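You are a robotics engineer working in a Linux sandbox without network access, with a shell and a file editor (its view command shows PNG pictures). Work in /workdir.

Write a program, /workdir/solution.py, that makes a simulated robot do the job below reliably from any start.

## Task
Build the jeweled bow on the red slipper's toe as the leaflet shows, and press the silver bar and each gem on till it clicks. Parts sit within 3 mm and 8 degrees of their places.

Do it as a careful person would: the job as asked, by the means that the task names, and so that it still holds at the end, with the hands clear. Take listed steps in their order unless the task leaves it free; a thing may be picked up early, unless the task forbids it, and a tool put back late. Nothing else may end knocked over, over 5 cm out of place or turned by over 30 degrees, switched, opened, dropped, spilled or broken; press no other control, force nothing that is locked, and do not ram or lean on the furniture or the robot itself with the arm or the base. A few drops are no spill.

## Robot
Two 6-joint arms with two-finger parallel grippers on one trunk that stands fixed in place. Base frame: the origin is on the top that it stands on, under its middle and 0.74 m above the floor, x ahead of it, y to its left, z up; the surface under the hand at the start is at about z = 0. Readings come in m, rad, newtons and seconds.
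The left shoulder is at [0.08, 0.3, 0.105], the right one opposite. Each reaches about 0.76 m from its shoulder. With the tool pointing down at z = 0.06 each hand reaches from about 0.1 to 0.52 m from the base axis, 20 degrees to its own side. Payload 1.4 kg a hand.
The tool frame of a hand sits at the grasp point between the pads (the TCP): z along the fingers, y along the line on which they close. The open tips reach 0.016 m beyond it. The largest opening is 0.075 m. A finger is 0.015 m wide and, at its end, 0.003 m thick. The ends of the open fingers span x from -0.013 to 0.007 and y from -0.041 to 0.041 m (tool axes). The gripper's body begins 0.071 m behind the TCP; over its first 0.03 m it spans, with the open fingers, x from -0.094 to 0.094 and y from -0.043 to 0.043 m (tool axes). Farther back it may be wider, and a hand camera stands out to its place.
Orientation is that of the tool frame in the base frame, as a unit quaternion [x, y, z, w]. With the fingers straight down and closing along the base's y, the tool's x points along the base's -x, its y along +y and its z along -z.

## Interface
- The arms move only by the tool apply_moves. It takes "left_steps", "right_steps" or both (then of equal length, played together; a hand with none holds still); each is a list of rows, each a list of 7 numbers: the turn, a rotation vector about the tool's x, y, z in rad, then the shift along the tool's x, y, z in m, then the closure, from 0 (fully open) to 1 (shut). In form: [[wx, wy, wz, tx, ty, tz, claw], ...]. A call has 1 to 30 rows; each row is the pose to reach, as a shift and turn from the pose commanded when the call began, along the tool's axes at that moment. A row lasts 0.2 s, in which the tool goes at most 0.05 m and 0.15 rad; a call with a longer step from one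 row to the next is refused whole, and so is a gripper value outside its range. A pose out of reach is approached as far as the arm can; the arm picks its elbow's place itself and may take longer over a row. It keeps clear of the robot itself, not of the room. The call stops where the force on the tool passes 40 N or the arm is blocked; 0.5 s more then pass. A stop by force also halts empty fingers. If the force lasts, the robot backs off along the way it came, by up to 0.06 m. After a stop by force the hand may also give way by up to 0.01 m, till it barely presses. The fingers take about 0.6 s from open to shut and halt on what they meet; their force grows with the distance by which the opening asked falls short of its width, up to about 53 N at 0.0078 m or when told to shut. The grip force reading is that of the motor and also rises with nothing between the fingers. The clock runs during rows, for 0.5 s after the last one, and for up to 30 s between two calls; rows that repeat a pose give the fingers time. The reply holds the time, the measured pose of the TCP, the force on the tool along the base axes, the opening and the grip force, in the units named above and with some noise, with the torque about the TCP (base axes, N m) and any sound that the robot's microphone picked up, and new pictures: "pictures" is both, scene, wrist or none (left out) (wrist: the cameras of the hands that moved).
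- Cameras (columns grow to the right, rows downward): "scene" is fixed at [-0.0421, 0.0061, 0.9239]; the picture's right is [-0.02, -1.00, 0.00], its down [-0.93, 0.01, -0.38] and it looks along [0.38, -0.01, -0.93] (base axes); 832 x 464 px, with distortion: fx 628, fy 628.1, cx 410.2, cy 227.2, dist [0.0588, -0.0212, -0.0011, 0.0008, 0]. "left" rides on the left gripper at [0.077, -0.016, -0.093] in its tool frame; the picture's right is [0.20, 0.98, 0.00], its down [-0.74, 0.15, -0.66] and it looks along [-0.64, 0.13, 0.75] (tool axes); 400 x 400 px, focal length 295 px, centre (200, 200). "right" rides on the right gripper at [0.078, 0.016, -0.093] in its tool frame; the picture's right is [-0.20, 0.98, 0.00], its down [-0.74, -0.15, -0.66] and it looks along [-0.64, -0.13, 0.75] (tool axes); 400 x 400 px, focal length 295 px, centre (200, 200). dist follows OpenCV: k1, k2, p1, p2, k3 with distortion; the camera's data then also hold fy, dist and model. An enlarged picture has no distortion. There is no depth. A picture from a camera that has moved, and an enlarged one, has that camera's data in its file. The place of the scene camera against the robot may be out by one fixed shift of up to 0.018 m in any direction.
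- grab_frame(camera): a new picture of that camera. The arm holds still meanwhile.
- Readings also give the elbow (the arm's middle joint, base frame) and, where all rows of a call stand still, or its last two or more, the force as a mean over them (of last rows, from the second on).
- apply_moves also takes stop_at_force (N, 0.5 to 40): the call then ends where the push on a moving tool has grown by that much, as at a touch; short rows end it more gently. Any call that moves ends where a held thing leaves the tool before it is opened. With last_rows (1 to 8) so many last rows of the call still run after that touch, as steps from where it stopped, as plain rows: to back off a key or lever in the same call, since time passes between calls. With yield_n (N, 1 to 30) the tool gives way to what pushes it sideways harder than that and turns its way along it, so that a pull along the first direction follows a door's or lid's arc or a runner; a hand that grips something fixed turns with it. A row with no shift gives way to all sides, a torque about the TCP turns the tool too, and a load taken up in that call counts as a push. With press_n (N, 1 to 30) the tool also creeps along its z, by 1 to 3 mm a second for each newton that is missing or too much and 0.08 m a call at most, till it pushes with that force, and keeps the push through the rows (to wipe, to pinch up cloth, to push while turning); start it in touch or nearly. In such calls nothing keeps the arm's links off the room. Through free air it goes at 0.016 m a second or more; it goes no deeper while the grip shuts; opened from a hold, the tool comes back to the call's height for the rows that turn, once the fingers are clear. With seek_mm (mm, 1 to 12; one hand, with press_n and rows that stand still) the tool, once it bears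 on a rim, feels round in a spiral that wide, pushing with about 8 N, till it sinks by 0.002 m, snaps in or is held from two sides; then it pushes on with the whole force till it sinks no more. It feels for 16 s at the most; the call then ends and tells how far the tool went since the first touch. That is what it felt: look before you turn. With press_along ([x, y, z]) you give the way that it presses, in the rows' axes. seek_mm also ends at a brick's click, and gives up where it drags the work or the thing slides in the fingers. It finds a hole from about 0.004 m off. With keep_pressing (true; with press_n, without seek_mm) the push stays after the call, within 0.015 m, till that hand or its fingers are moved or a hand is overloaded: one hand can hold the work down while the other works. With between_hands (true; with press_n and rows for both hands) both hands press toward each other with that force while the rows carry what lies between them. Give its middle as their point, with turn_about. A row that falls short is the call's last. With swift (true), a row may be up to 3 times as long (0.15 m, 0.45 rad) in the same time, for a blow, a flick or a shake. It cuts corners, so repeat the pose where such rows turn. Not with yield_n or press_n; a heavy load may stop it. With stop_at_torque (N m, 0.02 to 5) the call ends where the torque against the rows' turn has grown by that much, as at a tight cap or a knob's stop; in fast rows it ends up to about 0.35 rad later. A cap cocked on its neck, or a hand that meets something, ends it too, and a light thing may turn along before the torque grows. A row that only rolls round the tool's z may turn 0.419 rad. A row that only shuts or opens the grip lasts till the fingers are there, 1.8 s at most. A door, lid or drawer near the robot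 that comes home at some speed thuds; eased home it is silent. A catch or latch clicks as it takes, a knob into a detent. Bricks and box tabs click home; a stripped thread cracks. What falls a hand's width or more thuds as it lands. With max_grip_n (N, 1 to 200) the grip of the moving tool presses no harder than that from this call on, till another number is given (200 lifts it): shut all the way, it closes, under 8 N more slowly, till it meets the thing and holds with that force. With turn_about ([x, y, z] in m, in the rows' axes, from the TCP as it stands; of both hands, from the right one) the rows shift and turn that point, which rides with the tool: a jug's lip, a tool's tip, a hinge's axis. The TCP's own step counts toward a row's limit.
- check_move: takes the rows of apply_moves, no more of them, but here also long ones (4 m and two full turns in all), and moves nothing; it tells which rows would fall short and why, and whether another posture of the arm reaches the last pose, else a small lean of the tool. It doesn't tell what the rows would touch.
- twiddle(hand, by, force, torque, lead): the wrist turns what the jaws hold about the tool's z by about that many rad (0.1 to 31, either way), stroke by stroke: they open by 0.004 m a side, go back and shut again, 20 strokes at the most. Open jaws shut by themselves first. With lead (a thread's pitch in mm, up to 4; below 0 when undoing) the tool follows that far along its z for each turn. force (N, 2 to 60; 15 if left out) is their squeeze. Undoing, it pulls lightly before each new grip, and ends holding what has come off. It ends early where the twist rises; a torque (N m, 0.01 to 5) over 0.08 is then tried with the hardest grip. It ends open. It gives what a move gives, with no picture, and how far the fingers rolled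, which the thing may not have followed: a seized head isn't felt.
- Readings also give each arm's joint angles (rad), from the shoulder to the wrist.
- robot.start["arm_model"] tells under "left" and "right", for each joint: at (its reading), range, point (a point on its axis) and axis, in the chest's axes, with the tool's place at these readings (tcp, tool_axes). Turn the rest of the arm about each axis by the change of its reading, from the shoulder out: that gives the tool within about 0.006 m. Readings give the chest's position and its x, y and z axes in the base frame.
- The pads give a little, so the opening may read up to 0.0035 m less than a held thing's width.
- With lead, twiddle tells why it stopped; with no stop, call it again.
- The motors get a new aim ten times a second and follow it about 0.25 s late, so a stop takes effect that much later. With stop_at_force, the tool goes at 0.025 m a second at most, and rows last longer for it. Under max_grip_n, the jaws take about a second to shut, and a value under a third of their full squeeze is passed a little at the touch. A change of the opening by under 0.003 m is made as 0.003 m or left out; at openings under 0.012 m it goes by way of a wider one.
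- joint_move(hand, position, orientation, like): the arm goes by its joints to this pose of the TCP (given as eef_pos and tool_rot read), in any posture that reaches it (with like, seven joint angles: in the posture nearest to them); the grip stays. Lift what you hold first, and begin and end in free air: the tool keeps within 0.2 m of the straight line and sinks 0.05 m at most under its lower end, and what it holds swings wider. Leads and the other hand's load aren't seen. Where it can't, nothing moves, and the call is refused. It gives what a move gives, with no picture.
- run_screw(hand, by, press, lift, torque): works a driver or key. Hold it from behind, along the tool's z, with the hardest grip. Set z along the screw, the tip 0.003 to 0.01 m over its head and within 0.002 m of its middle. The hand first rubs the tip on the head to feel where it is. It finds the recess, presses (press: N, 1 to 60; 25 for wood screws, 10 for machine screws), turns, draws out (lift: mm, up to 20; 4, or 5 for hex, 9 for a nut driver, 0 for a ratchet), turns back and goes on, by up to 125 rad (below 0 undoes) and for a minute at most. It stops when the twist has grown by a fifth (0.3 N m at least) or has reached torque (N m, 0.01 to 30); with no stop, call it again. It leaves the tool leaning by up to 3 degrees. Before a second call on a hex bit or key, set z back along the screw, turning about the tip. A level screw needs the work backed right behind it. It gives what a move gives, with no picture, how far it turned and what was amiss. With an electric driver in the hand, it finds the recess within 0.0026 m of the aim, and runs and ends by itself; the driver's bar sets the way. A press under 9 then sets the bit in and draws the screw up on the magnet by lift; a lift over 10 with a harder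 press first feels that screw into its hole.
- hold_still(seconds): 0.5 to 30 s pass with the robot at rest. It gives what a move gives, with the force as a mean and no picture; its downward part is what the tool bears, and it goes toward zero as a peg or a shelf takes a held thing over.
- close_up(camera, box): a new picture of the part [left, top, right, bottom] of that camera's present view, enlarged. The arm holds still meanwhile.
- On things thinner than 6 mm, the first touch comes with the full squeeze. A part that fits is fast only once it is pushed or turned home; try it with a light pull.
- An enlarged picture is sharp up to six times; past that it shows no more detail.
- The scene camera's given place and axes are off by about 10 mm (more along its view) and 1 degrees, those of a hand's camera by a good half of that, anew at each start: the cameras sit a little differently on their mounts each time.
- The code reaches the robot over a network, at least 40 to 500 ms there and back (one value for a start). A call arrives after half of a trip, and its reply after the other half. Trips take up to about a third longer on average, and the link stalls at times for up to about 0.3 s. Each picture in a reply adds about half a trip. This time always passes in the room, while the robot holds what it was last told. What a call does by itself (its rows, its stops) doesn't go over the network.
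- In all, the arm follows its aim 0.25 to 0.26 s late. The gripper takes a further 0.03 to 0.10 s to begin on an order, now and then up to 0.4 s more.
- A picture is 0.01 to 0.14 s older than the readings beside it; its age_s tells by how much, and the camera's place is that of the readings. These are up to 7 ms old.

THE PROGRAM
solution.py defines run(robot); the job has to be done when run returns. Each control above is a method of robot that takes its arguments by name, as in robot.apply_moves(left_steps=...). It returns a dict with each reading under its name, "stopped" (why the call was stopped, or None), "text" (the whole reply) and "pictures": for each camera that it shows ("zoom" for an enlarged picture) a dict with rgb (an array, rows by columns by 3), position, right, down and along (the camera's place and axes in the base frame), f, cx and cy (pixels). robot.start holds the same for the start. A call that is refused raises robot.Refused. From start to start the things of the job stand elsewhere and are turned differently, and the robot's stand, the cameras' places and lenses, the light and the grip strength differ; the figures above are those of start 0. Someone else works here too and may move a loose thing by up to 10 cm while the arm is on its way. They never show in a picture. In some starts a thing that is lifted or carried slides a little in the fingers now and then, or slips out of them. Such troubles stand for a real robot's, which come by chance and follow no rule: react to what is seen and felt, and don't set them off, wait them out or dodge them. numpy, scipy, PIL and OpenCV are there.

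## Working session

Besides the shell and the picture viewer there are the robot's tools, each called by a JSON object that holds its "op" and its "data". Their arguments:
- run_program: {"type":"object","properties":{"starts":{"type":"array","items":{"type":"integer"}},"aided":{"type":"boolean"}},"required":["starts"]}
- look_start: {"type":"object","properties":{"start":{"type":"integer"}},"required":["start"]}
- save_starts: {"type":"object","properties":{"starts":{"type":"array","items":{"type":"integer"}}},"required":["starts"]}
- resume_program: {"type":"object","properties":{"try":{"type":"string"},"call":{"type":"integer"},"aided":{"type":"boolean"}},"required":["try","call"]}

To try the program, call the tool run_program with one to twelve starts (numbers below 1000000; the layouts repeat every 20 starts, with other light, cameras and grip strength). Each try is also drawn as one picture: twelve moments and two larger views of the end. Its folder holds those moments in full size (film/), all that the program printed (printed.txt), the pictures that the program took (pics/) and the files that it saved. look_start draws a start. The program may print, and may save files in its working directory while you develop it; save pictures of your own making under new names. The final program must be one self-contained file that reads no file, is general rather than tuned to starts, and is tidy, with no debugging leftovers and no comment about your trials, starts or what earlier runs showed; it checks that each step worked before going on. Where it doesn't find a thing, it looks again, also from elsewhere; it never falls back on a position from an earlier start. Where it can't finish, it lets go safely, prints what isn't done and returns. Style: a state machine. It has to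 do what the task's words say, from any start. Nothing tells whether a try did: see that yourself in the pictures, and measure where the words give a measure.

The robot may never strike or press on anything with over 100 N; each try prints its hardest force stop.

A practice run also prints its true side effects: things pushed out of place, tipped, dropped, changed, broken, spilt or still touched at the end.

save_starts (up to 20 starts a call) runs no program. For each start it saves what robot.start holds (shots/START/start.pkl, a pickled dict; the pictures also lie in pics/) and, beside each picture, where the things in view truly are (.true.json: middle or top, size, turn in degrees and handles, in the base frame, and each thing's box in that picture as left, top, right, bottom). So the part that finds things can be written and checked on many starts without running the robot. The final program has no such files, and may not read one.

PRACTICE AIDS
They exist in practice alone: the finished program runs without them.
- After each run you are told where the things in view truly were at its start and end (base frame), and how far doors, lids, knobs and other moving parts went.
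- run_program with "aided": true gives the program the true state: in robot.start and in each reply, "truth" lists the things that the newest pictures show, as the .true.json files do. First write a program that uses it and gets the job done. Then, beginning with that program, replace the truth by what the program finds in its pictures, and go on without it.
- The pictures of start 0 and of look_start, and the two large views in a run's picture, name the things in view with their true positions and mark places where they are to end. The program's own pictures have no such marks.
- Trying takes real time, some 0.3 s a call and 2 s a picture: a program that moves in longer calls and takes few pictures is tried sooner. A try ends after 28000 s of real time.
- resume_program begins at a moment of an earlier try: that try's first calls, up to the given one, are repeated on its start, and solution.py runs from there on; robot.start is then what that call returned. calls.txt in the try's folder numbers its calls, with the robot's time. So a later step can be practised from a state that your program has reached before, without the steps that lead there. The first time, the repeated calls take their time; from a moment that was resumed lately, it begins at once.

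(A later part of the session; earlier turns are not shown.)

```bash
cd /workdir && cat src/j_job.py
```

```text
# ---------------------------------------------------------------- the job

# Where a part is tried on its pins, from where they seem to be: a honeycomb, from the middle outward.
SPOTS = sorted(grid(range(-2, 3), range(-2, 3)) @ [[0, 1.3 * MM, 0], [1.13 * MM, 0.65 * MM, 0]],
               key=lambda d: np.hypot(1.2 * d[0], d[1]))[:15]
ATTEMPTS = 3
SETBACKS = 10


class Job:
    """The state machine. Each state is a method that returns the next state."""

    def __init__(self, robot):
        self.robot, self.world = robot, World()
        left, right = self.arms = [Arm(robot, side, self.world) for side in ("left", "right")]
        left.other, right.other = right, left
        self.scene = View(robot.start["pictures"]["scene"])
        self.step = self.setbacks = self.attempt = self.spot = 0
        self.thing = self.plan = self.origin = self.board = None
        self.lookouts, self.blanks = None, []

    def run(self):
        state = self.survey
        while state:
            try:
                state = state()
            except (Trouble, self.robot.Refused) as trouble:
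                print(f"Setback: {trouble}")
                self.setbacks += 1
                state = self.recover if self.setbacks <= SETBACKS else self.finish
        for kind, _, _ in STEPS[self.step:]:
            print(f"Not done: the {kind.name} is not fitted")

    # ----- looking about

    def overview(self, T, xs, ys):
        """A picture of the scene camera that shows this part of the level frame T of the camera's."""
        uv = np.clip(self.scene.project(carry(T, grid(xs, ys, [0]))), 0, self.scene.size)
        box = [int(v) for v in (*uv.min(0), *uv.max(0))]
        view = View(self.robot.close_up(camera="scene", box=box)["pictures"]["zoom"])
        view.set_white(self.scene.white)
        return view

    def notice(self, view, T, hand=(), searching=False):
        """Takes note of the loose things in a picture that are lost or only roughly known."""
        for kind in dict.fromkeys(kind for kind, _, _ in STEPS):
            vague = [t for t in self.world.things
                     if t.kind is kind and not t.seated and (t.T is None or kind.gem and not t.sure)]
            for P in spot(view, T, self.world, kind, vague, searching, hand) if vague else []:
                X = carry(P, kind.shape.middle)
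                near = [t for t in vague if t.T is not None and np.linalg.norm(t.middle() - X) < 0.025]
                lost = [t for t in vague if t.T is None and not self.blank(X)]
                for thing in (near + lost)[:1]:
                    thing.guess(P)
                    vague.remove(thing)

    def blank(self, X):
        """How often the point X was looked at in vain."""
        return sum(np.linalg.norm((X - place)[:2]) < 0.012 for place in self.blanks)

    def use(self, arm):
        """Gets the other arm out of the way, and this one ready."""
        arm.other.park()
        if not arm.ready:
            self.orient(arm)

    def orient(self, arm):
        """Has an arm find its bearings by two looks at the board that agree."""
        arm.find_fingers()
        world, side, seen, last = self.world, np.sign(arm.foot()[1]), 0, None
        for x, y in [(-0.06, 0.1), (-0.04, -0.1), (-0.06, 0.2), (0.04, 0.22), (-0.1, 0.26), (0.04, 0.1)]:
            if not seen:
                arm.unlearn()
            X = np.array([x, y * side, 0.015])
            found = vantage(arm, X, 0.26, last) if seen < 2 else None
            if found:
                seen = seen + 1 if arm.look(arm.travel(found[1], 0.05, pictures="wrist")).located else 0
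                last = unit(X - arm.camera()[:3, 3])
        if not seen:
            raise Trouble(f"the {arm.side} camera does not show the board")
        if not arm.other.ready:
            world.base, world.doubt = world.base @ frame(None, arm.errors[3:6]), 0.01
            arm.errors[3:6] = 0
        arm.ready = True

    def watch(self, X, distance, unlike=None, thing=None):
        """Brings the handier camera to the point X. Returns its arm and its picture, if any gets near enough."""
        found = {arm: vantage(arm, X, distance, unlike, thing) for arm in self.arms}
        cost = {arm: v[0] + 6 * np.linalg.norm(X - arm.foot()) + 2 * (not arm.ready) for arm, v in found.items() if v}
        if not cost:
            return None, None
        arm = min(cost, key=cost.get)
        self.use(arm)
        pose = (vantage(arm, X, distance, unlike, thing) or found[arm])[1]
        return arm, arm.look(arm.travel(pose, 0.05, pictures="wrist"), [thing])

    def size_up(self, arm, view):
        """Measures the thing whose turn it is; tells whether it is in view."""
        found = (see_gem if self.thing.kind.gem else see_part)(arm, view, self.thing)
        self.thing.sure = found
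        if found:
            self.notice(view, inv(arm.camera()), arm.hand())
        return found

    def find_grip(self, arm, near):
        """Measures how the held thing sits, allowing more if it seems to have slid."""
        fit = see_held(arm, near, (0.7, 2, 0.7), (1.0, 0.3, 0.7))
        if fit.share < 0.75:
            slid = see_held(arm, near, (1.5, 8, 1.5), (3, 0.4, 3))
            fit = slid if slid.share > fit.share + 0.15 else fit
        if fit.share < 0.4:
            raise Trouble(f"the {arm.held.kind.name} is not in the hand as it should be")
        if arm.held.kind.turns > 4:
            self.plan.turn = self.plan.turn @ flat(0, 0, 0, yaw_of(inv(arm.grip) @ fit.T))
        arm.grip = fit.T

    def find_stack(self, arm, near):
        """Measures where the slipper stands; tells whether enough of it is in view."""
        top = crown(self.world)
        bows = [t for t in self.world.things if t.seated and t.kind in (LARGE_BOW, SMALL_BOW) and t not in top]
        for things, turn, shift, merit in ((top, 0.8, 1.5, 0.6), (top + bows, 0.8, 1.5, 0.5), (top + bows, 3, 5, 0.5)):
            fit = see_stack(arm, near, things, turn, shift)
            if fit.merit > merit:
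                self.world.move_stack(fit.T)
                return True
        return False

    def stack_picture(self, arm, view):
        X = grid([-0.03, 0.015], [-0.05, 0.05], [0, 0.025]) * (1 if crown(self.world) else 0.5)
        return arm.close_up(view, carry(inv(arm.camera()) @ self.world.plate, X), 1.1)

    def goal(self, above):
        """The hand's pose that puts the held thing so far above its seat."""
        return lifted(self.world.seat(self.step) @ self.plan.turn @ inv(self.plan.arm.grip), above)

    def offset(self):
        """Where the held thing is, from its seat."""
        return (self.plan.arm.pose() @ self.plan.arm.grip - self.world.seat(self.step))[:3, 3]

    def way(self):
        """The direction to press in: down, and inward near the bar's ends so that the slipper stays upright."""
        return unit(self.world.plate[:3, :3] @ [0, -STEPS[self.step][1] / 250, -1])

    # ----- states

    def survey(self):
        """Draws the arms back and finds the board, the leaflet and the gems."""
        world, view = self.world, self.overview(inv(self.scene.pose), [0.05, 0.4, 0.75], [-0.65, 0, 0.65])
        fit = find_board(view, [(BOARD, np.eye(4))] + world.stack() + world.loose())
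        for arm in self.arms:
            arm.go(arm.sweep([arm.aimed(), arm.rest]))
            arm.white = self.scene.white = view.white
        if fit.share < 0.55:
            raise Trouble("the board is not in view")
        self.board, board = fit.T, view.pose @ fit.T
        world.base, world.doubt = inv(flat(*board[:2, 3], 0, yaw_of(board))), np.linalg.norm(fit.T[:3, 3]) * DEG
        world.leaflet = find_leaflet(view, fit.T, world.fixed() + world.stack() + world.loose()).T
        self.notice(self.overview(self.board, [-0.2, 0.2], [-0.36, 0.36]), self.board)
        return self.inspect

    def inspect(self):
        """Measures where the slipper stands."""
        last = None
        for _ in range(3):
            arm, view = self.watch(self.world.plate[:3, 3], 0.17, last)
            if not arm:
                break
            if self.find_stack(arm, self.stack_picture(arm, view)):
                return self.choose
            last = unit(self.world.plate[:3, 3] - arm.camera()[:3, 3])
        raise Trouble("the slipper is not in view")

    def choose(self):
        if self.step == len(STEPS):
            return self.finish
        kind = STEPS[self.step][0]
        known = [t for t in self.world.things if t.kind is kind and not t.seated and t.T is not None]
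        if not known:
            return self.search
        self.thing = self.thing if self.thing in known else known[0]
        return self.think if self.thing.sure or not (kind.gem or self.setbacks) else self.locate

    def search(self):
        """Takes one more picture in search of a lost part: first from above, then by the hands' cameras."""
        if self.lookouts is None:
            spots = grid([-0.17, -0.06, 0.06], np.arange(-0.36, 0.37, 0.12), [0.012])
            last = np.zeros(3) if self.origin is None else self.origin[:3, 3]
            self.lookouts = list(spots[np.argsort(-np.linalg.norm(spots - last, axis=1))])
            for arm in self.arms:
                arm.park()
            self.notice(self.overview(self.board, [-0.26, 0.2], [-0.44, 0.44]), self.board, searching=True)
        elif self.lookouts:
            arm, view = self.watch(self.lookouts.pop(), 0.24)
            if arm:
                self.notice(view, inv(arm.camera()), arm.hand(), searching=True)
        else:
            self.lookouts, self.blanks, self.setbacks = None, [], self.setbacks + 3
            raise Trouble(f"the {STEPS[self.step][0].name} is nowhere to be seen")
        return self.choose

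    def locate(self):
        """Measures the part from near by; if it does not plainly lie level, from more than one side."""
        thing, last, found = self.thing, None, False
        self.origin, distance, thing.sights = thing.T, 0.17 if thing.kind.gem else 0.2, []
        self.blanks.append(thing.middle())
        for _ in range(3 if self.blank(thing.middle()) < 3 else 0):
            arm, view = self.watch(thing.middle(), distance, last, thing)
            if not arm:
                break
            before, second, last = thing.T, last is not None, unit(thing.middle() - arm.camera()[:3, 3])
            inside = self.world.in_slipper(thing)
            if not self.size_up(arm, view):
                thing.T = before
            found |= thing.sure
            if self.world.in_slipper(thing) and not inside:
                last = None
            elif thing.sure and (inside or thing.plain and (second or thing.level)) or second and not found:
                break
        if not found:
            thing.guess(None)
            return self.choose
        self.lookouts, self.blanks, thing.sure = None, [], True
        return self.think

    def think(self):
        self.plan = plan_move(self.world, self.arms, self.thing, self.world.seat(self.step))
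        self.use(self.plan.arm)
        return self.approach

    def approach(self):
        """Goes over the part and makes sure that it still lies as planned."""
        thing, arm, grasp, before = self.thing, self.plan.arm, self.plan.grasp, self.thing.T
        thing.tried.append((arm.side, before @ grasp.T))
        view = arm.look(arm.travel(backed(before @ grasp.T, HOVER), grasp.opening, pictures="wrist"), [thing])
        if not (thing.sure and (hidden(arm, thing) > 0.55 or self.world.in_slipper(thing)) or self.size_up(arm, view)):
            thing.T = before
            raise Trouble(f"the {thing.kind.name} is not where it was")
        thing.T = min((thing.T @ turn for turn in thing.kind.symmetries), key=lambda T: apart(before, T)[1])
        moved, turned = apart(before @ grasp.T, thing.T @ grasp.T)
        if (moved > 0.005 or turned > 17 * DEG or self.plan.rest is None and not thing.level
                or not arm.allowed(lifted(thing.T @ grasp.T, -0.001))):
            self.setbacks += 0.5
            return self.think if self.setbacks <= SETBACKS else self.finish
        return self.pick

    def pick(self):
        thing, arm, grasp = self.thing, self.plan.arm, self.plan.grasp
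        goal, deeper = thing.T @ grasp.T, 0.0
        for leeway in np.array([1.2, 1.6, 2.2, 4]) * MM + (not thing.kind.gem) * 0.0008:
            arm.settle(backed(goal, 0.012))
            if arm.pose()[2, 3] < goal[2, 3] + 0.021:
                arm.settle(lifted(goal, -deeper), touching=True)
                if np.abs(arm.pose() - goal)[:3, 3].max() < leeway:
                    break
                deeper = np.clip(deeper + 0.7 * (arm.pose() - goal)[2, 3], 0, 0.004)
        else:
            raise Trouble(f"the fingers do not get round the {thing.kind.name}")
        arm.set_fingers(0)
        if abs(arm.width + 0.0013 - grasp.width) > 0.0025:
            raise Trouble(f"the hand did not get the {thing.kind.name}")
        slip = unstep(inv(arm.pose()) @ goal) * [0, 1, 0, 1, 0, 1]
        arm.held, arm.grip, self.origin, self.attempt = thing, step(slip) @ inv(grasp.T), thing.T, 0
        thing.guess(None)
        if self.plan.rest is None:
            arm.line(lifted(goal, HOVER))
            return self.bring
        arm.withdraw()
        return self.set_down

    def set_down(self):
        """Puts the held part down, to take it anew."""
        thing, arm, rest = self.thing, self.plan.arm, self.plan.rest
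        view = arm.look(arm.travel(lifted(rest @ inv(arm.grip), HOVER), pictures="wrist"))
        fit = see_held(arm, framed(arm, view, thing), (1, 4, 1), (1.5, 0.3, 1.5))
        goal, arm.grip = rest @ inv(arm.grip), fit.T if fit.share > 0.5 else arm.grip
        lowest = lambda T: carry(T, thing.shape.points)[:, 2].min()
        arm.settle(lifted(goal, lowest(rest) - lowest(goal @ arm.grip) - 0.001), touching=True)
        arm.set_fingers(self.plan.grasp.opening)
        thing.guess(arm.pose() @ arm.grip)
        arm.held = None
        arm.line(backed(goal, HOVER))
        self.setbacks += 0.5
        return self.locate if self.setbacks <= SETBACKS else self.finish

    def bring(self):
        self.plan.arm.travel(self.goal(self.thing.kind.depth + 0.022))
        return self.align

    def align(self):
        """Measures part and seat in one view."""
        thing, arm, kind = self.thing, self.plan.arm, self.thing.kind
        view = arm.look(arm.settle(self.goal(kind.depth + 0.007), pictures="wrist"))
        near = framed(arm, view, thing)
        self.find_grip(arm, near)
        if kind.clicks:
            self.find_stack(arm, self.stack_picture(arm, view) if kind.gem else near)
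        self.spot = 0
        return self.insert

    def insert(self):
        """Feels for the socket, or at one spot after another for the pins, with a light touch."""
        arm, kind = self.plan.arm, self.thing.kind
        if self.spot == (2 if kind.gem else len(SPOTS)):
            return self.retry
        aside, arm.sound = SPOTS[0 if kind.gem else self.spot], None
        self.spot += 1
        for _ in range(2):
            arm.settle(shifted(self.goal(kind.depth + 0.002), aside))
            if np.linalg.norm((self.offset() - aside)[:2]) < 0.001:
                break
        if kind.gem:
            arm.settle(self.goal(kind.depth - 0.002), touching=True)
        if self.offset()[2] > kind.depth - 0.001:
            arm.feel(shifted(self.goal(kind.depth), aside), arm.grip[:3, 3])
        sunk = kind.depth - self.offset()[2]
        if sunk < -0.003:
            return self.retry
        return self.press if kind.clicks else self.lower if sunk > 0.0015 else self.insert

    def lower(self):
        """Slides the part down the pins, if it has found them."""
        aside = self.offset() * [0.6, 0.6, 0]
        self.plan.arm.settle(shifted(self.goal(-0.001), aside), touching=True)
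        if self.offset()[2] > 0.004:
            return self.insert
        self.world.move_stack(shifted(self.world.plate, aside))
        return self.release

    def press(self):
        arm, kind = self.plan.arm, self.thing.kind
        arm.press(arm.grip[:3, 3], self.way(), kind.pushes)
        if arm.clicked():
            return self.release
        return self.examine if kind.gem or arm.sound else self.insert

    def examine(self):
        """Looks whether a part that has not stayed clicked is in its seat, so that it may be let go and
        tamped. A gem runs into its mirror image there, so its grip is not measured anew."""
        arm = self.plan.arm
        view = arm.look()
        if not self.thing.kind.gem:
            self.find_grip(arm, framed(arm, view, self.thing))
        self.find_stack(arm, self.stack_picture(arm, view))
        upright = tilt_of(arm.pose() @ arm.grip) < 7 * DEG
        if upright and np.linalg.norm(self.offset()[:2]) < 0.0018 and self.offset()[2] < 0.003:
            return self.release
        return self.insert

    def retry(self):
        arm, kind = self.plan.arm, self.thing.kind
        arm.line(lifted(arm.pose(), kind.depth + 0.012 - self.offset()[2]), pace=0.004)
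        self.attempt += 1
        if self.attempt == ATTEMPTS:
            raise Trouble(f"the {kind.name} does not go into its seat")
        return self.align

    def release(self):
        thing, arm = self.thing, self.plan.arm
        arm.set_fingers(self.plan.grasp.width + 0.008)
        thing.T, arm.held = self.world.seat(self.step) @ self.plan.turn, None
        arm.line(lifted(arm.pose(), thing.kind.depth + 0.022))
        return self.advance if arm.clicked() else self.check

    def check(self):
        """Looks whether a part that was let go without a click lies in its seat."""
        thing, arm, seat = self.thing, self.plan.arm, self.thing.T
        view = arm.look(arm.settle(lifted(arm.pose(), 0.003), opening=0.06, pictures="wrist"))
        near = self.stack_picture(arm, view)
        if thing.kind.clicks:
            thing.T = lifted(seat, 0.001)
            self.find_stack(arm, near)
            fit = see_thing(arm, near, thing, 2, (1, 1, 0.5))
            if fit.merit > 0.4 and np.linalg.norm((fit.T - self.world.seat(self.step))[:2, 3]) < 0.002:
                return self.tamp
        else:
            thing.seated = True
            thing.seated = self.find_stack(arm, near)
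            if thing.seated:
                return self.advance
        thing.guess(lifted(seat, thing.kind.depth / 2))
        raise Trouble(f"the {thing.kind.name} does not lie in its seat")

    def tamp(self):
        """Presses a part that lies in its seat from above, with the shut fingertips."""
        thing, arm = self.thing, self.plan.arm
        goal, tip = tamping(arm, thing, self.world.seat(self.step))
        arm.look(arm.travel(lifted(goal, 0.02), 0, pictures="wrist"))
        arm.settle(lifted(goal, 0.006))
        arm.settle(lifted(goal, -0.001), pace=0.002, touching=True)
        arm.press(tip, self.way(), BAR.pushes)
        arm.line(lifted(goal, 0.025))
        if not arm.clicked():
            raise Trouble(f"the {thing.kind.name} does not click")
        return self.advance

    def advance(self):
        self.thing.T, self.thing.seated = self.world.seat(self.step) @ self.plan.turn, True
        self.step, self.setbacks, self.thing = self.step + 1, 0, None
        return self.choose

    def recover(self):
        """Gets the hands clear after a setback, and has the part put down or looked for anew."""
        if self.board is None:
            return self.survey
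        thing, world = self.thing, self.world
        for arm in self.arms:
            if arm.held:
                arm.set_fingers(0)
            if arm.held and arm.width < self.plan.grasp.width / 2:
                T = arm.pose() @ arm.grip
                thing.guess(flat(*T[:2, 3], world.floor(T[:3, 3], T[2, 3] + 0.01, world.scene())[0], yaw_of(T)))
                arm.held = None
                if self.plan.rest is None and np.linalg.norm(self.offset()[:2]) < 0.004:
                    thing.T, arm.sound = world.seat(self.step) @ self.plan.turn, None
                    arm.line(lifted(arm.pose(), thing.kind.depth + 0.022 - self.offset()[2]))
                    return self.check
            elif not arm.held and arm.width > 0.004 > arm.opening:
                arm.set_fingers(min(arm.width + 0.01, OPENING))
            arm.get_clear()
            if arm.held:
                back = Plan(0, arm, self.plan.grasp, rest=self.origin)
                self.plan = plan_shift(world, thing, {arm: [(0, back.grasp)]}, [arm]) or back
                return self.set_down
        if thing:
            thing.sure = False
        return self.choose

    def finish(self):
        """Puts down anything still held and draws the hands back."""
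        for arm in self.arms:
            for action in (self.let_go, Arm.get_clear, Arm.park):
                try:
                    action(arm)
                except (Trouble, self.robot.Refused) as trouble:
                    print(f"Setback: {trouble}")

    def let_go(self, arm):
        """Puts a held part back where it was taken, or else on what is under it."""
        if arm.held:
            try:
                self.plan.rest = self.origin
                self.set_down()
            finally:
                if arm.held:
                    arm.play(list(arm.straight(lifted(arm.pose(), -arm.clearance([arm.q])[0]), 0.003, 1)))
                    arm.set_fingers(arm.width + 0.01)
                    arm.held = None


def run(robot):
    Job(robot).run()
```

```bash
cd /workdir && cat src/d_track.py src/e_find.py src/f_world.py
```

```text
# ---------------------------------------------------------------- measuring outlines

class View:
    """A picture; `pose` is where the robot says that its camera is."""

    def __init__(self, picture):
        self.rgb = np.asarray(picture["rgb"], np.float32)
        self.f = float(picture["f"])
        self.centre = np.array([picture["cx"], picture["cy"]], float) - 0.5
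        self.size = np.array(self.rgb.shape[1::-1])
        axes = np.array([picture["right"], picture["down"], picture["along"]], float).T
        self.pose = frame(rot(rotvec(axes)), picture["position"])
        self.level = float(np.median(self.rgb))
        self.set_white(np.ones(3))

    def set_white(self, white):
        self.white, self.cache = white, {}

    def features(self, blur):
        """Shares of red, green and blue and the logarithm of the brightness."""
        if blur not in self.cache:
            c = cv2.GaussianBlur(self.rgb, (0, 0), blur) / self.white.astype(np.float32) + 5
            total = c.sum(2, keepdims=True)
            self.cache[blur] = np.dstack([c / total, np.log(total)])
        return self.cache[blur]

    def project(self, X):
        return self.centre + self.f * X[..., :2] / np.maximum(X[..., 2:], 1e-6)

    def rays(self, uv):
        uv = np.asarray(uv, float)
        return np.concatenate([(uv - self.centre) / self.f, np.ones(uv.shape[:-1] + (1,))], -1)

    def holds(self, uv, border=0):
        return np.all((uv >= border) & (uv <= self.size - 1 - border), -1)


def sample(image, uv):
    uv = uv.astype(np.float32)
    return cv2.remap(image, uv[..., 0], uv[..., 1], cv2.INTER_LINEAR, borderMode=cv2.BORDER_REPLICATE)


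def cast(scene, rays):
    """First hits of camera rays on a list of (shape, pose in the camera's frame)."""
    depth, paint = np.full(len(rays), np.inf), np.full(len(rays), PAINT["other"])
    for shape, T in scene:
        t, p = shape.cast(inv(T)[:3, 3], rays @ T[:3, :3])
        nearer = t < depth
        depth[nearer], paint[nearer] = t[nearer], p[nearer]
    return depth, paint


def contrast_table():
    """For each pair of paints: how the features should step, how they are weighed, and
    whether the step may go either way."""
    n = len(TINT)
    change, weight, either = np.zeros((n, n, 4)), np.zeros((n, n, 4)), np.zeros((n, n), bool)
    change[..., :3] = TINT[:, None] - TINT[None]
    weight[np.linalg.norm(change, axis=2) > 0.08, :3] = 1

    def by_brightness(a, b, amount, tint=0.0):
        for i, j, s in ((PAINT[a], PAINT[b], 1), (PAINT[b], PAINT[a], -1)):
            change[i, j, 3], weight[i, j] = s * amount, (tint, tint, tint, 0.2)

    for name in ("board", "pad", "wood", "paper", "other", "silver"):
        by_brightness("finger", name, -0.8)
    by_brightness("pad", "board", 0.18, tint=1.0)
    by_brightness("silver", "board", 0.2)
    by_brightness("silver", "pad", 0.2)
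    for name in ("board", "pad"):
        either[PAINT["silver"], PAINT[name]] = either[PAINT[name], PAINT["silver"]] = True
    for name in TINTS:
        if name != "finger":
            weight[PAINT["other"], PAINT[name]] = weight[PAINT[name], PAINT["other"]] = 0
    return change, weight, either


CHANGE, WEIGHT, EITHER = contrast_table()


class Outline:
    """Points on the visible outline of `parts`, (shape, pose in the frame T) each."""

    def __init__(self, view, T, parts, others, count=250, gap=3.0):
        scene = [(s, T @ P) for s, P in parts] + list(others)
        ends, out, paint, part, sides = [], [], [], [], []
        for k, (shape, P) in enumerate(parts):
            C = T @ P
            slant = np.einsum("efk,ek->ef", shape.faces, unit(inv(C)[:3, 3] - shape.ends[:, 0]))
            low, high = slant.min(1), slant.max(1)
            crease = shape.glossy & (low > 0) & (low < 0.36) & (high > 0.36)
            rim = crease | (low <= 0) & (high > 0.14 * shape.glossy)
            spans = np.take_along_axis(shape.spans, slant.argsort(1), 1)
            sides.append((spans * np.c_[low * crease, high * (high < 0.45) * shape.glossy])[rim])
            ends.append(carry(C, shape.ends[rim]))
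            out.append(shape.faces[rim].sum(1) @ C[:3, :3].T)
            paint.append(shape.paint[shape.owner[rim]])
            part.append(np.full(rim.sum(), k))
        ends, out, paint, part, sides = map(np.concatenate, (ends, out, paint, part, sides))
        uv = view.project(ends)
        length = np.linalg.norm(uv[:, 1] - uv[:, 0], axis=1)
        seen = (ends[..., 2].min(1) > 0.02) & view.holds(uv.mean(1), -length[:, None] / 2)
        run = np.r_[0, np.cumsum(length * seen)]
        spacing = max(2.0, run[-1] / (3 * count))
        at = np.arange(spacing / 2, run[-1], spacing)
        e = np.searchsorted(run, at, side="right") - 1
        X = ends[e, 0] + ((at - run[e]) / length[e])[:, None] * (ends[e, 1] - ends[e, 0])
        along = unit(uv[e, 1] - uv[e, 0])
        n = np.c_[along[:, 1], -along[:, 0]]
        plane = np.cross(ends[e, 0], ends[e, 1])
        n *= np.sign(np.sum(plane[:, :2] * n, 1) * np.sum(plane * out[e], 1))[:, None]
        u, inner = view.project(X), paint[e]
        keep = view.holds(u, 4)
        X, u, n, inner, part = X[keep], u[keep], n[keep], inner[keep], part[e][keep]
        sides = sides[e][keep] * view.f / X[:, 2:]
        beyond = u + 1.1 * sides[:, :1] * n
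        depth, found = cast(scene, view.rays(np.vstack([u - gap * n, u - 0.1 * n, beyond + 0.1 * n, beyond + gap * n])))
        depth, found = depth.reshape(4, -1), found.reshape(4, -1)
        outer = found[3]
        keep = ((found[0] == inner) & (depth[1] > X[:, 2] - 0.004) & (depth[2] > X[:, 2] - 0.0005)
                & (found[2] != inner) & (TINT_GAP[found[2], outer] < 0.08) & WEIGHT[inner, outer].any(1))
        keep = np.flatnonzero(keep)
        keep = keep[np.linspace(0, len(keep) - 1, min(len(keep), count)).astype(int)]
        self.view, self.T = view, T
        self.X, self.u, self.n = carry(inv(T), X[keep]), u[keep], n[keep]
        self.inner, self.outer, self.part = inner[keep], outer[keep], part[keep]
        self.leeway = np.where(sides[keep].max(1) > 3, 0.6 * sides[keep].max(1), np.inf)
        self.weight = WEIGHT[self.inner, self.outer]
        self.change = CHANGE[self.inner, self.outer] * self.weight

    def jacobian(self, T):
        """The points in the picture, and how they move with a small step of the frame T."""
        C = carry(T, self.X)
        D = np.zeros((len(C), 2, 3))
        D[:, 0, 0] = D[:, 1, 1] = 1
        D[:, :, 2] = -C[:, :2] / C[:, 2:]
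        D = (D * (self.view.f / C[:, 2])[:, None, None]) @ T[:3, :3]
        return self.view.project(C), np.concatenate([np.cross(self.X[:, None], D), D], 2)

    def likeness(self, jump):
        """How well steps in the features (points by trials by 4) match: about 1 if they do."""
        size = np.linalg.norm(self.change, axis=1)[:, None]
        jump = jump * self.weight[:, None] / size[..., None]
        share = np.einsum("ptk,pk->pt", jump, self.change / size)
        astray = np.sqrt(np.maximum(np.sum(jump * jump, 2) - share ** 2, 0))
        either = EITHER[self.inner, self.outer][:, None]
        return np.where(either, np.abs(share), share) - 1.2 * astray

    def snap(self, reach):
        """Finds each point's edge in the picture, within `reach` px along its normal."""
        view, w = self.view, 6
        s = np.arange(-2 * int(reach + 1) - w - 6, 2 * int(reach + 1) + w + 7) / 2
        uv = self.u[:, None] + s[:, None] * self.n[:, None]
        total = np.cumsum(sample(view.features(0.6), uv), 1)
        jump = (total[:, w:-w - 1] - total[:, :-2 * w - 1] - total[:, 2 * w + 1:] + total[:, w + 1:-w]) / w
        where = s[w + 1:-w]
        like = self.likeness(jump) * view.holds(uv[:, w + 1:-w], 2)
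        peak = np.zeros_like(like, bool)
        peak[:, 5:-5] = (like[:, 5:-5] >= like[:, 4:-6]) & (like[:, 5:-5] >= like[:, 6:-4])
        merit = np.minimum(like, 1.0) * peak * (np.abs(where) < self.leeway[:, None]) / (1 + (where / reach) ** 2)
        best, rows = merit.argmax(1), np.arange(len(merit))
        self.found = merit[rows, best] > 0.18
        a, b = TINT[self.inner], TINT[self.outer]
        swap = (np.linalg.norm(a - 1 / 3, axis=1) < np.linalg.norm(b - 1 / 3, axis=1))[:, None]
        plain = unit(np.where(swap, a, b))
        channel = (a - b) - plain * np.sum((a - b) * plain, 1, keepdims=True)
        channel = np.where(self.weight[:, 3:] > 0, np.sign(jump[rows, best, 3:]), channel)
        level = np.einsum("psk,pk->ps", sample(view.rgb, uv) / view.white, channel)
        near = np.clip(best, 5, len(where) - 6)[:, None] + w + 1 + np.arange(-4, 5)
        slope = np.maximum(level[rows[:, None], near - 1] - level[rows[:, None], near + 1], 1e-6) ** 2
        self.edge = self.u + self.n * (np.sum(slope * s[near], 1) / slope.sum(1))[:, None]
        glare = sample(view.rgb, self.u[:, None] + np.array([[-3], [3]]) * self.n[:, None]).min(2).max(1) > 248
        self.excused = np.isfinite(self.leeway) | glare & (self.weight[:, 3] > 0) | (self.inner == PAINT["pad"])


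TINT_GAP = np.linalg.norm(TINT[:, None] - TINT[None], axis=2)


class Fit:
    """A measured pose: the share of the outline and the number of its points that were found, and
    the information that they give on a step of the pose."""

    def __init__(self, T, share=0.0, points=0, information=np.zeros((6, 6)), outlines=()):
        self.T, self.share, self.points = T, share, points
        self.information, self.outlines = information, outlines
        self.merit = share - 12 / max(points, 1)


def spread(turn, shift):
    """The prior of a pose: columns are its independent errors, from sizes in degrees and mm."""
    return np.diag(np.r_[np.broadcast_to(turn, 3) * DEG, np.broadcast_to(shift, 3) * MM])


def search(view, T, prior, parts, others):
    """The error within the prior at which the outline matches best, by shrinking random trials."""
    rng = np.random.default_rng(0)
    z, scatter = np.zeros(prior.shape[1]), np.eye(prior.shape[1]) * 1.2
    for _ in range(7):
        P = T @ step(prior @ z)
        line = Outline(view, P, parts, others, count=140)
        if len(line.X) < 8:
            break
        J = line.jacobian(P)[1] @ prior
        size = np.sqrt(np.mean(np.sum(np.einsum("pk,pkz->pz", line.n, J @ scatter) ** 2, 1)))
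        if size < 1.5:
            break
        trials = rng.standard_normal((900, len(z))) @ scatter.T
        trials[0] = 0
        uv = line.u[:, None] + np.einsum("pkz,tz->ptk", J, trials)
        blur = 1.0 if size < 6 else 2.0 if size < 14 else 3.5
        image, across = view.features(blur), line.n[:, None] * (1 + 1.4 * blur)
        like = line.likeness(sample(image, uv - across) - sample(image, uv + across))
        score = np.mean(np.clip(like, 0, 0.8) * view.holds(uv), 0) - 0.002 * np.sum((z + trials) ** 2, 1)
        best = trials[np.argsort(-score)[:25]]
        z = z + best[0]
        around = best - best[0]
        scatter = np.linalg.cholesky(0.5 * around.T @ around / len(best) + 0.03 * scatter @ scatter.T)
    return z


def measure(views, T, prior, parts, others=(), wide=True):
    """Fits the pose T (in the camera's frame) that carries `parts` to pictures from one place. Blur
    may swell or shrink a whole outline a little; that is fitted along and then dropped."""
    z = search(views[0], T, prior, parts, others) if wide else np.zeros(prior.shape[1])
    P, lines, swell = T @ step(prior @ z), [], 0.0
    rounds = [(views[:1], 7), (views[:1], 4)] + [(views, 5)] * (len(views) > 1) + [(views, 3)]
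    for some, reach in rounds:
        lines = [line for line in (Outline(v, P, parts, others) for v in some) if len(line.X)]
        if not lines:
            return Fit(T)
        for line in lines:
            line.snap(reach)
        for loose in (0.5 * reach, 0.3 * reach, 0.9, 0.9):
            information, pull = np.diag([0.0] * 6 + [1]), np.zeros(7)
            for line in lines:
                u, J = line.jacobian(P)
                scale = MM * line.view.f / carry(P, line.X)[:, 2]
                J = np.c_[np.einsum("pk,pkx->px", line.n, J), np.hypot(0.25, 0.08 * scale)]
                miss, noise = np.sum(line.n * (line.edge - u), 1), np.hypot(0.4, 0.06 * scale)
                line.miss = miss - swell * J[:, 6]
                line.good = line.found & (np.abs(line.miss) < 3 * noise)
                weight = line.found / (1 + (line.miss / (2 * noise * loose)) ** 2) ** 2 / noise ** 2
                weight *= min(1.0, 50 / max(line.found.sum(), 1))
                information += J.T @ (J * weight[:, None])
                pull += J.T @ (weight * miss)
            swell, share = pull[6] / information[6, 6], information[:6, 6] / information[6, 6]
            information, pull = information[:6, :6] - np.outer(share, information[6, :6]), pull[:6] - share * pull[6]
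            z = z + np.linalg.solve(prior.T @ information @ prior + np.eye(len(z)), prior.T @ pull - z)
            P = T @ step(prior @ z)
    good = sum(line.good.sum() for line in lines)
    missing = sum(np.sum(~line.good * (1 - 0.75 * line.excused)) for line in lines)
    return Fit(P, good / max(good + missing, 1), good, information, lines)


# ---------------------------------------------------------------- finding things anywhere

def resemblance(view, paint, blur):
    """For each pixel, how much it looks like the paint: 0 to 1."""
    shares = view.features(blur)[..., :3]
    warmth = shares[..., 0] - shares[..., 2]
    if paint == "wood":
        return np.clip((warmth - 0.05) / 0.08, 0, 1) * (warmth < 0.38)
    if paint in ("board", "paper"):
        bright = view.features(blur)[..., 3] > np.log(1.0 if paint == "board" else 1.6) + np.log(view.level)
        return np.clip(2 - np.linalg.norm(shares - TINT[PAINT[paint]], axis=2) / 0.05, 0, 1) * bright
    return np.clip(2 - np.linalg.norm(shares - TINT[PAINT[paint]], axis=2) / 0.12, 0, 1)


def best_place(view, T, marks, places):
    """The place (x, y, yaw, in the frame T of the camera's) at which the marks, points for each
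    paint, fall best on their colours."""
    score = np.zeros(len(places))
    c, s = np.cos(places[:, 2:]), np.sin(places[:, 2:])
    for paint, X in marks:
        image = np.pad(resemblance(view, paint, 2.0), 1)
        there = np.stack([places[:, :1] + c * X[:, 0] - s * X[:, 1],
                          places[:, 1:2] + s * X[:, 0] + c * X[:, 1], 0 * c + X[:, 2]], -1)
        uv = np.clip(view.project(carry(T, there)) + 1.5, 0, view.size + 1).astype(int)
        score += image[uv[..., 1], uv[..., 0]].mean(1)
    x, y, yaw = places[score.argmax()]
    return flat(x, y, 0, yaw)


def landmarks(scene, count):
    """Some points of each plain colour on the things of the scene, as seen from high above."""
    above = frame(np.diag([1.0, -1, -1]), (0, 0, 5))
    xy = np.random.default_rng(0).permutation(grid(np.arange(-0.14, 0.14, 0.006), np.arange(-0.3, 0.3, 0.006)))
    rays = np.c_[xy / 5, np.ones(len(xy))]
    depth, found = cast([(shape, above @ T) for shape, T in scene], rays)
    X = carry(above, rays * np.minimum(depth, 9)[:, None])
    return [(paint, X[found == PAINT[paint]][:count]) for paint in ("red", "gold", "blue", "board", "wood")]


def balance(view, T, scene):
    """Takes the board's grey as white, if enough of it is in view."""
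    uv = grid(*(np.linspace(4, n - 5, 36) for n in view.size))
    paint = cast([(shape, T @ P) for shape, P in scene], view.rays(uv))[1]
    colours = sample(view.rgb, uv[None])[0]
    for name in ("board", "pad"):
        seen = colours[(paint == PAINT[name]) & (colours.max(1) < 253) & (colours.sum(1) > 120)]
        if len(seen) >= 30:
            white = np.median(seen / seen.sum(1, keepdims=True), 0) / TINT[PAINT[name]]
            if np.abs(white / view.white - 1).max() < 0.25:
                view.set_white(white)
            return


def guess_white(view):
    """Takes the palest pixels for paper."""
    pixels = view.rgb.reshape(-1, 3)
    pixels = pixels[pixels.max(1) < 253]
    white = pixels[np.argsort(pixels.min(1))[-len(pixels) // 20:]].mean(0)
    view.set_white(3 * white / white.sum() * [0.96, 1, 1.04])


def find_board(view, kit):
    """The board's pose in the frame of the scene camera; `kit` is what should lie on it. The colours
    tell least about its distance, the less the flatter the view."""
    guess_white(view)
    scene = kit + [(TABLE, np.eye(4))]
    places = grid(np.arange(0.1, 0.6, 0.015), np.arange(-0.5, 0.55, 0.015), np.arange(-180, 180, 6) * DEG)
    fit = Fit(inv(view.pose) @ best_place(view, inv(view.pose), landmarks(scene, 30), places))
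    eye = inv(fit.T)[:3, 3]
    along_view = np.r_[0, 0, 0, 0.6 * DEG * eye * np.hypot(*eye[:2]) / eye[2]]
    for prior in (spread((1, 1, 2.5), (10, 10, 10)), spread(1, 4)):
        balance(view, fit.T, scene)
        fit = measure([view], fit.T, np.c_[prior, along_view], scene)
    return fit


def follow_board(view, T, prior, scene, hand):
    """The board's pose near T in the frame of a hand's camera. The whole scene leads to it; the board
    and the table, which come first in it, settle it."""
    balance(view, T, scene + [(shape, inv(T) @ P) for shape, P in hand])
    T = measure([view], T, prior, scene, hand).T
    return measure([view], T, prior, scene[:2], [(shape, T @ P) for shape, P in scene[2:]] + hand, wide=False)


def find_leaflet(view, T, others):
    """The leaflet's pose in the board's frame, which is at T in the camera's."""
    face = grid([0.004, 0.015, 0.05], np.linspace(-0.2, 0.2, 11))
    marks = [("paper", np.c_[face[:, 0] * 0.7, face[:, 1], face[:, 0] + 0.002]),
             ("wood", np.vstack([grid([-0.005, -0.012], np.linspace(-0.2, 0.2, 9), [0]),
                                 grid([-0.005, 0.02], [-0.23, -0.22, 0.22, 0.23], [0])]))]
    places = grid(np.arange(0.13, 0.22, 0.004), np.arange(-0.3, 0.3, 0.008), np.arange(-12, 13, 1.5) * DEG)
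    place = best_place(view, T, marks, places)
    others = [(shape, T @ P) for shape, P in others]
    fit = measure([view], T @ place, spread((0, 0, 1), (3, 8, 0)), [(LEAFLET, np.eye(4))], others)
    fit.T = inv(T) @ fit.T
    return fit

# ---------------------------------------------------------------- what is where

class Trouble(Exception):
    """A step did not work as it should."""


class Kind:
    """A sort of part: its shape, colour and area from above, in how many turns it fits its seat, how far
    it goes down once it has met its pins or socket, and the forces to try if it has to click there."""

    def __init__(self, name, shape, paint, area, turns, depth, pushes=()):
        self.name, self.shape, self.paint, self.area = name, shape, paint, area * MM ** 2
        self.turns, self.depth, self.pushes, self.clicks = turns, depth * MM, pushes, bool(pushes)
        self.gem = name.endswith("gem")
        self.symmetries = np.array([flat(0, 0, 0, 2 * np.pi * k / turns) for k in range(turns)])


RIBBON = Kind("ribbon", ribbon_shape(), "blue", 2100, 1, 22)
LARGE_BOW = Kind("large bow", bow_shape(13, 60, 29, 7, "red"), "red", 4500, 2, 17)
SMALL_BOW = Kind("small bow", bow_shape(12, 50, 20, 6, "gold"), "gold", 2900, 2, 10)
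BAR = Kind("silver bar", bar_shape(), "silver", 1800, 2, 4, (12, 19, 26, 33))
RED_GEM = Kind("red gem", square_gem_shape(), "red", 208, 4, 2.5, (12, 19, 26))
GREEN_GEM = Kind("green gem", round_gem_shape(7, "green"), "green", 182, 12, 2.5, (12, 19, 26))
BLUE_GEM = Kind("blue gem", round_gem_shape(6.5, "blue"), "blue", 169, 12, 2.5, (12, 19, 26))

# The leaflet's steps: the part, and its seat across and above the slipper's plate in mm.
STEPS = [(RIBBON, 0, 0), (LARGE_BOW, 0, 5), (SMALL_BOW, 0, 12), (BAR, 0, 18), (RED_GEM, 0, 23.5),
         (GREEN_GEM, 19.4, 23.5), (GREEN_GEM, -19.4, 23.5), (BLUE_GEM, 37.2, 23.5), (BLUE_GEM, -37.2, 23.5)]


class Thing:
    """A part. T is its pose in the board's frame, or None while it is held or lost. `sure` tells
    whether that pose was measured from near by, `plain` whether beyond doubt, and `level` whether it
    lies flat on what bears it; `sights` were taken of it there, and `tried` are the hands' poses that
    were to take it."""

    def __init__(self, kind, T=None):
        self.kind, self.shape, self.seated, self.tried = kind, kind.shape, False, []
        self.guess(T)
        self.level = True

    def middle(self):
        return carry(self.T, self.shape.middle)

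    def guess(self, T):
        self.T, self.sure, self.plain, self.level, self.sights = T, False, False, False, []


class World:
    """Everything but the robot, in the board's frame: x toward the heel, z up from the table.
    It begins with the kit as its holders lay it out. `base` is where the robot stands, and `doubt`
    how far off that may be."""

    def __init__(self):
        self.base, self.doubt = np.eye(4), 0.0
        self.plate = flat(-0.062, 0, 0.062)
        self.leaflet = flat(0.15, 0)
        self.things = [Thing(RIBBON, flat(-0.045, 0.125, 0.02)), Thing(LARGE_BOW, flat(0.065, 0.19, 0.02)),
                       Thing(SMALL_BOW, flat(0.075, -0.19, 0.02)), Thing(BAR, flat(-0.05, 0.22, 0.02, np.pi / 2))]
        self.things += [Thing(kind) for kind, _, _ in STEPS if kind.gem]

    def fixed(self):
        return [(BOARD, np.eye(4)), (TABLE, np.eye(4))]

    def stack(self, without=()):
        seated = [(t.shape, t.T) for t in self.things if t.seated and t not in without]
        return [(SLIPPER, self.plate), (INSOLE, self.plate)] + seated

    def loose(self, without=()):
        return [(t.shape, t.T) for t in self.things if t.T is not None and not t.seated and t not in without]

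    def scene(self, without=()):
        return self.fixed() + self.stack(without) + self.loose(without) + [(LEAFLET, self.leaflet)]

    def move_stack(self, plate):
        for thing in self.things:
            if thing.seated:
                thing.T = plate @ inv(self.plate) @ thing.T
        self.plate = plate

    def seat(self, step_number):
        kind, across, above = STEPS[step_number]
        return self.plate @ flat(0, across * MM, above * MM)

    def clearance(self, X, radius, without=()):
        """How near the balls at X (any number of sets of them) come to anything."""
        scene = self.scene(without) + [(LEAFLET, self.leaflet @ flat(0, y)) for y in (-0.18, 0.18)]
        gaps = np.min([shape.distance(carry(inv(T), X.reshape(-1, 3))) for shape, T in scene], 0)
        return (gaps.reshape(X.shape[:-1]) - radius).min(-1)

    def floor(self, X, below=0.1, scene=None):
        """The height of the table, the board or else of these things at these points, looking down
        from the height `below`."""
        eyes = np.atleast_2d(X) * [1, 1, 0] + UP * below
        drops = [shape.cast(carry(inv(T), eyes), -T[2:3, :3])[0] for shape, T in scene or self.fixed()]
        return below - np.min(drops, 0)

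    def in_slipper(self, thing):
        """Whether this is a gem that lies on the insole."""
        return thing.kind.gem and INSOLE.distance(carry(inv(self.plate), [thing.middle()]))[0] < 0.0075

    def support(self, thing):
        """The height at which a flat part would lie if it were level, and whether it would stay so."""
        X = grid(*[np.arange(-0.06, 0.061, 0.002)] * 2, [0.0048])
        X = carry(thing.T, X[thing.shape.distance(X) < 0])
        heights = self.floor(X, X[:, 2].max() + 0.015, self.scene([thing]))
        reach = (X[heights > heights.max() - 0.0005] - X.mean(0))[:, :2] @ COMPASS.T
        return heights.max(), reach.max(0).min() > 0.002
```

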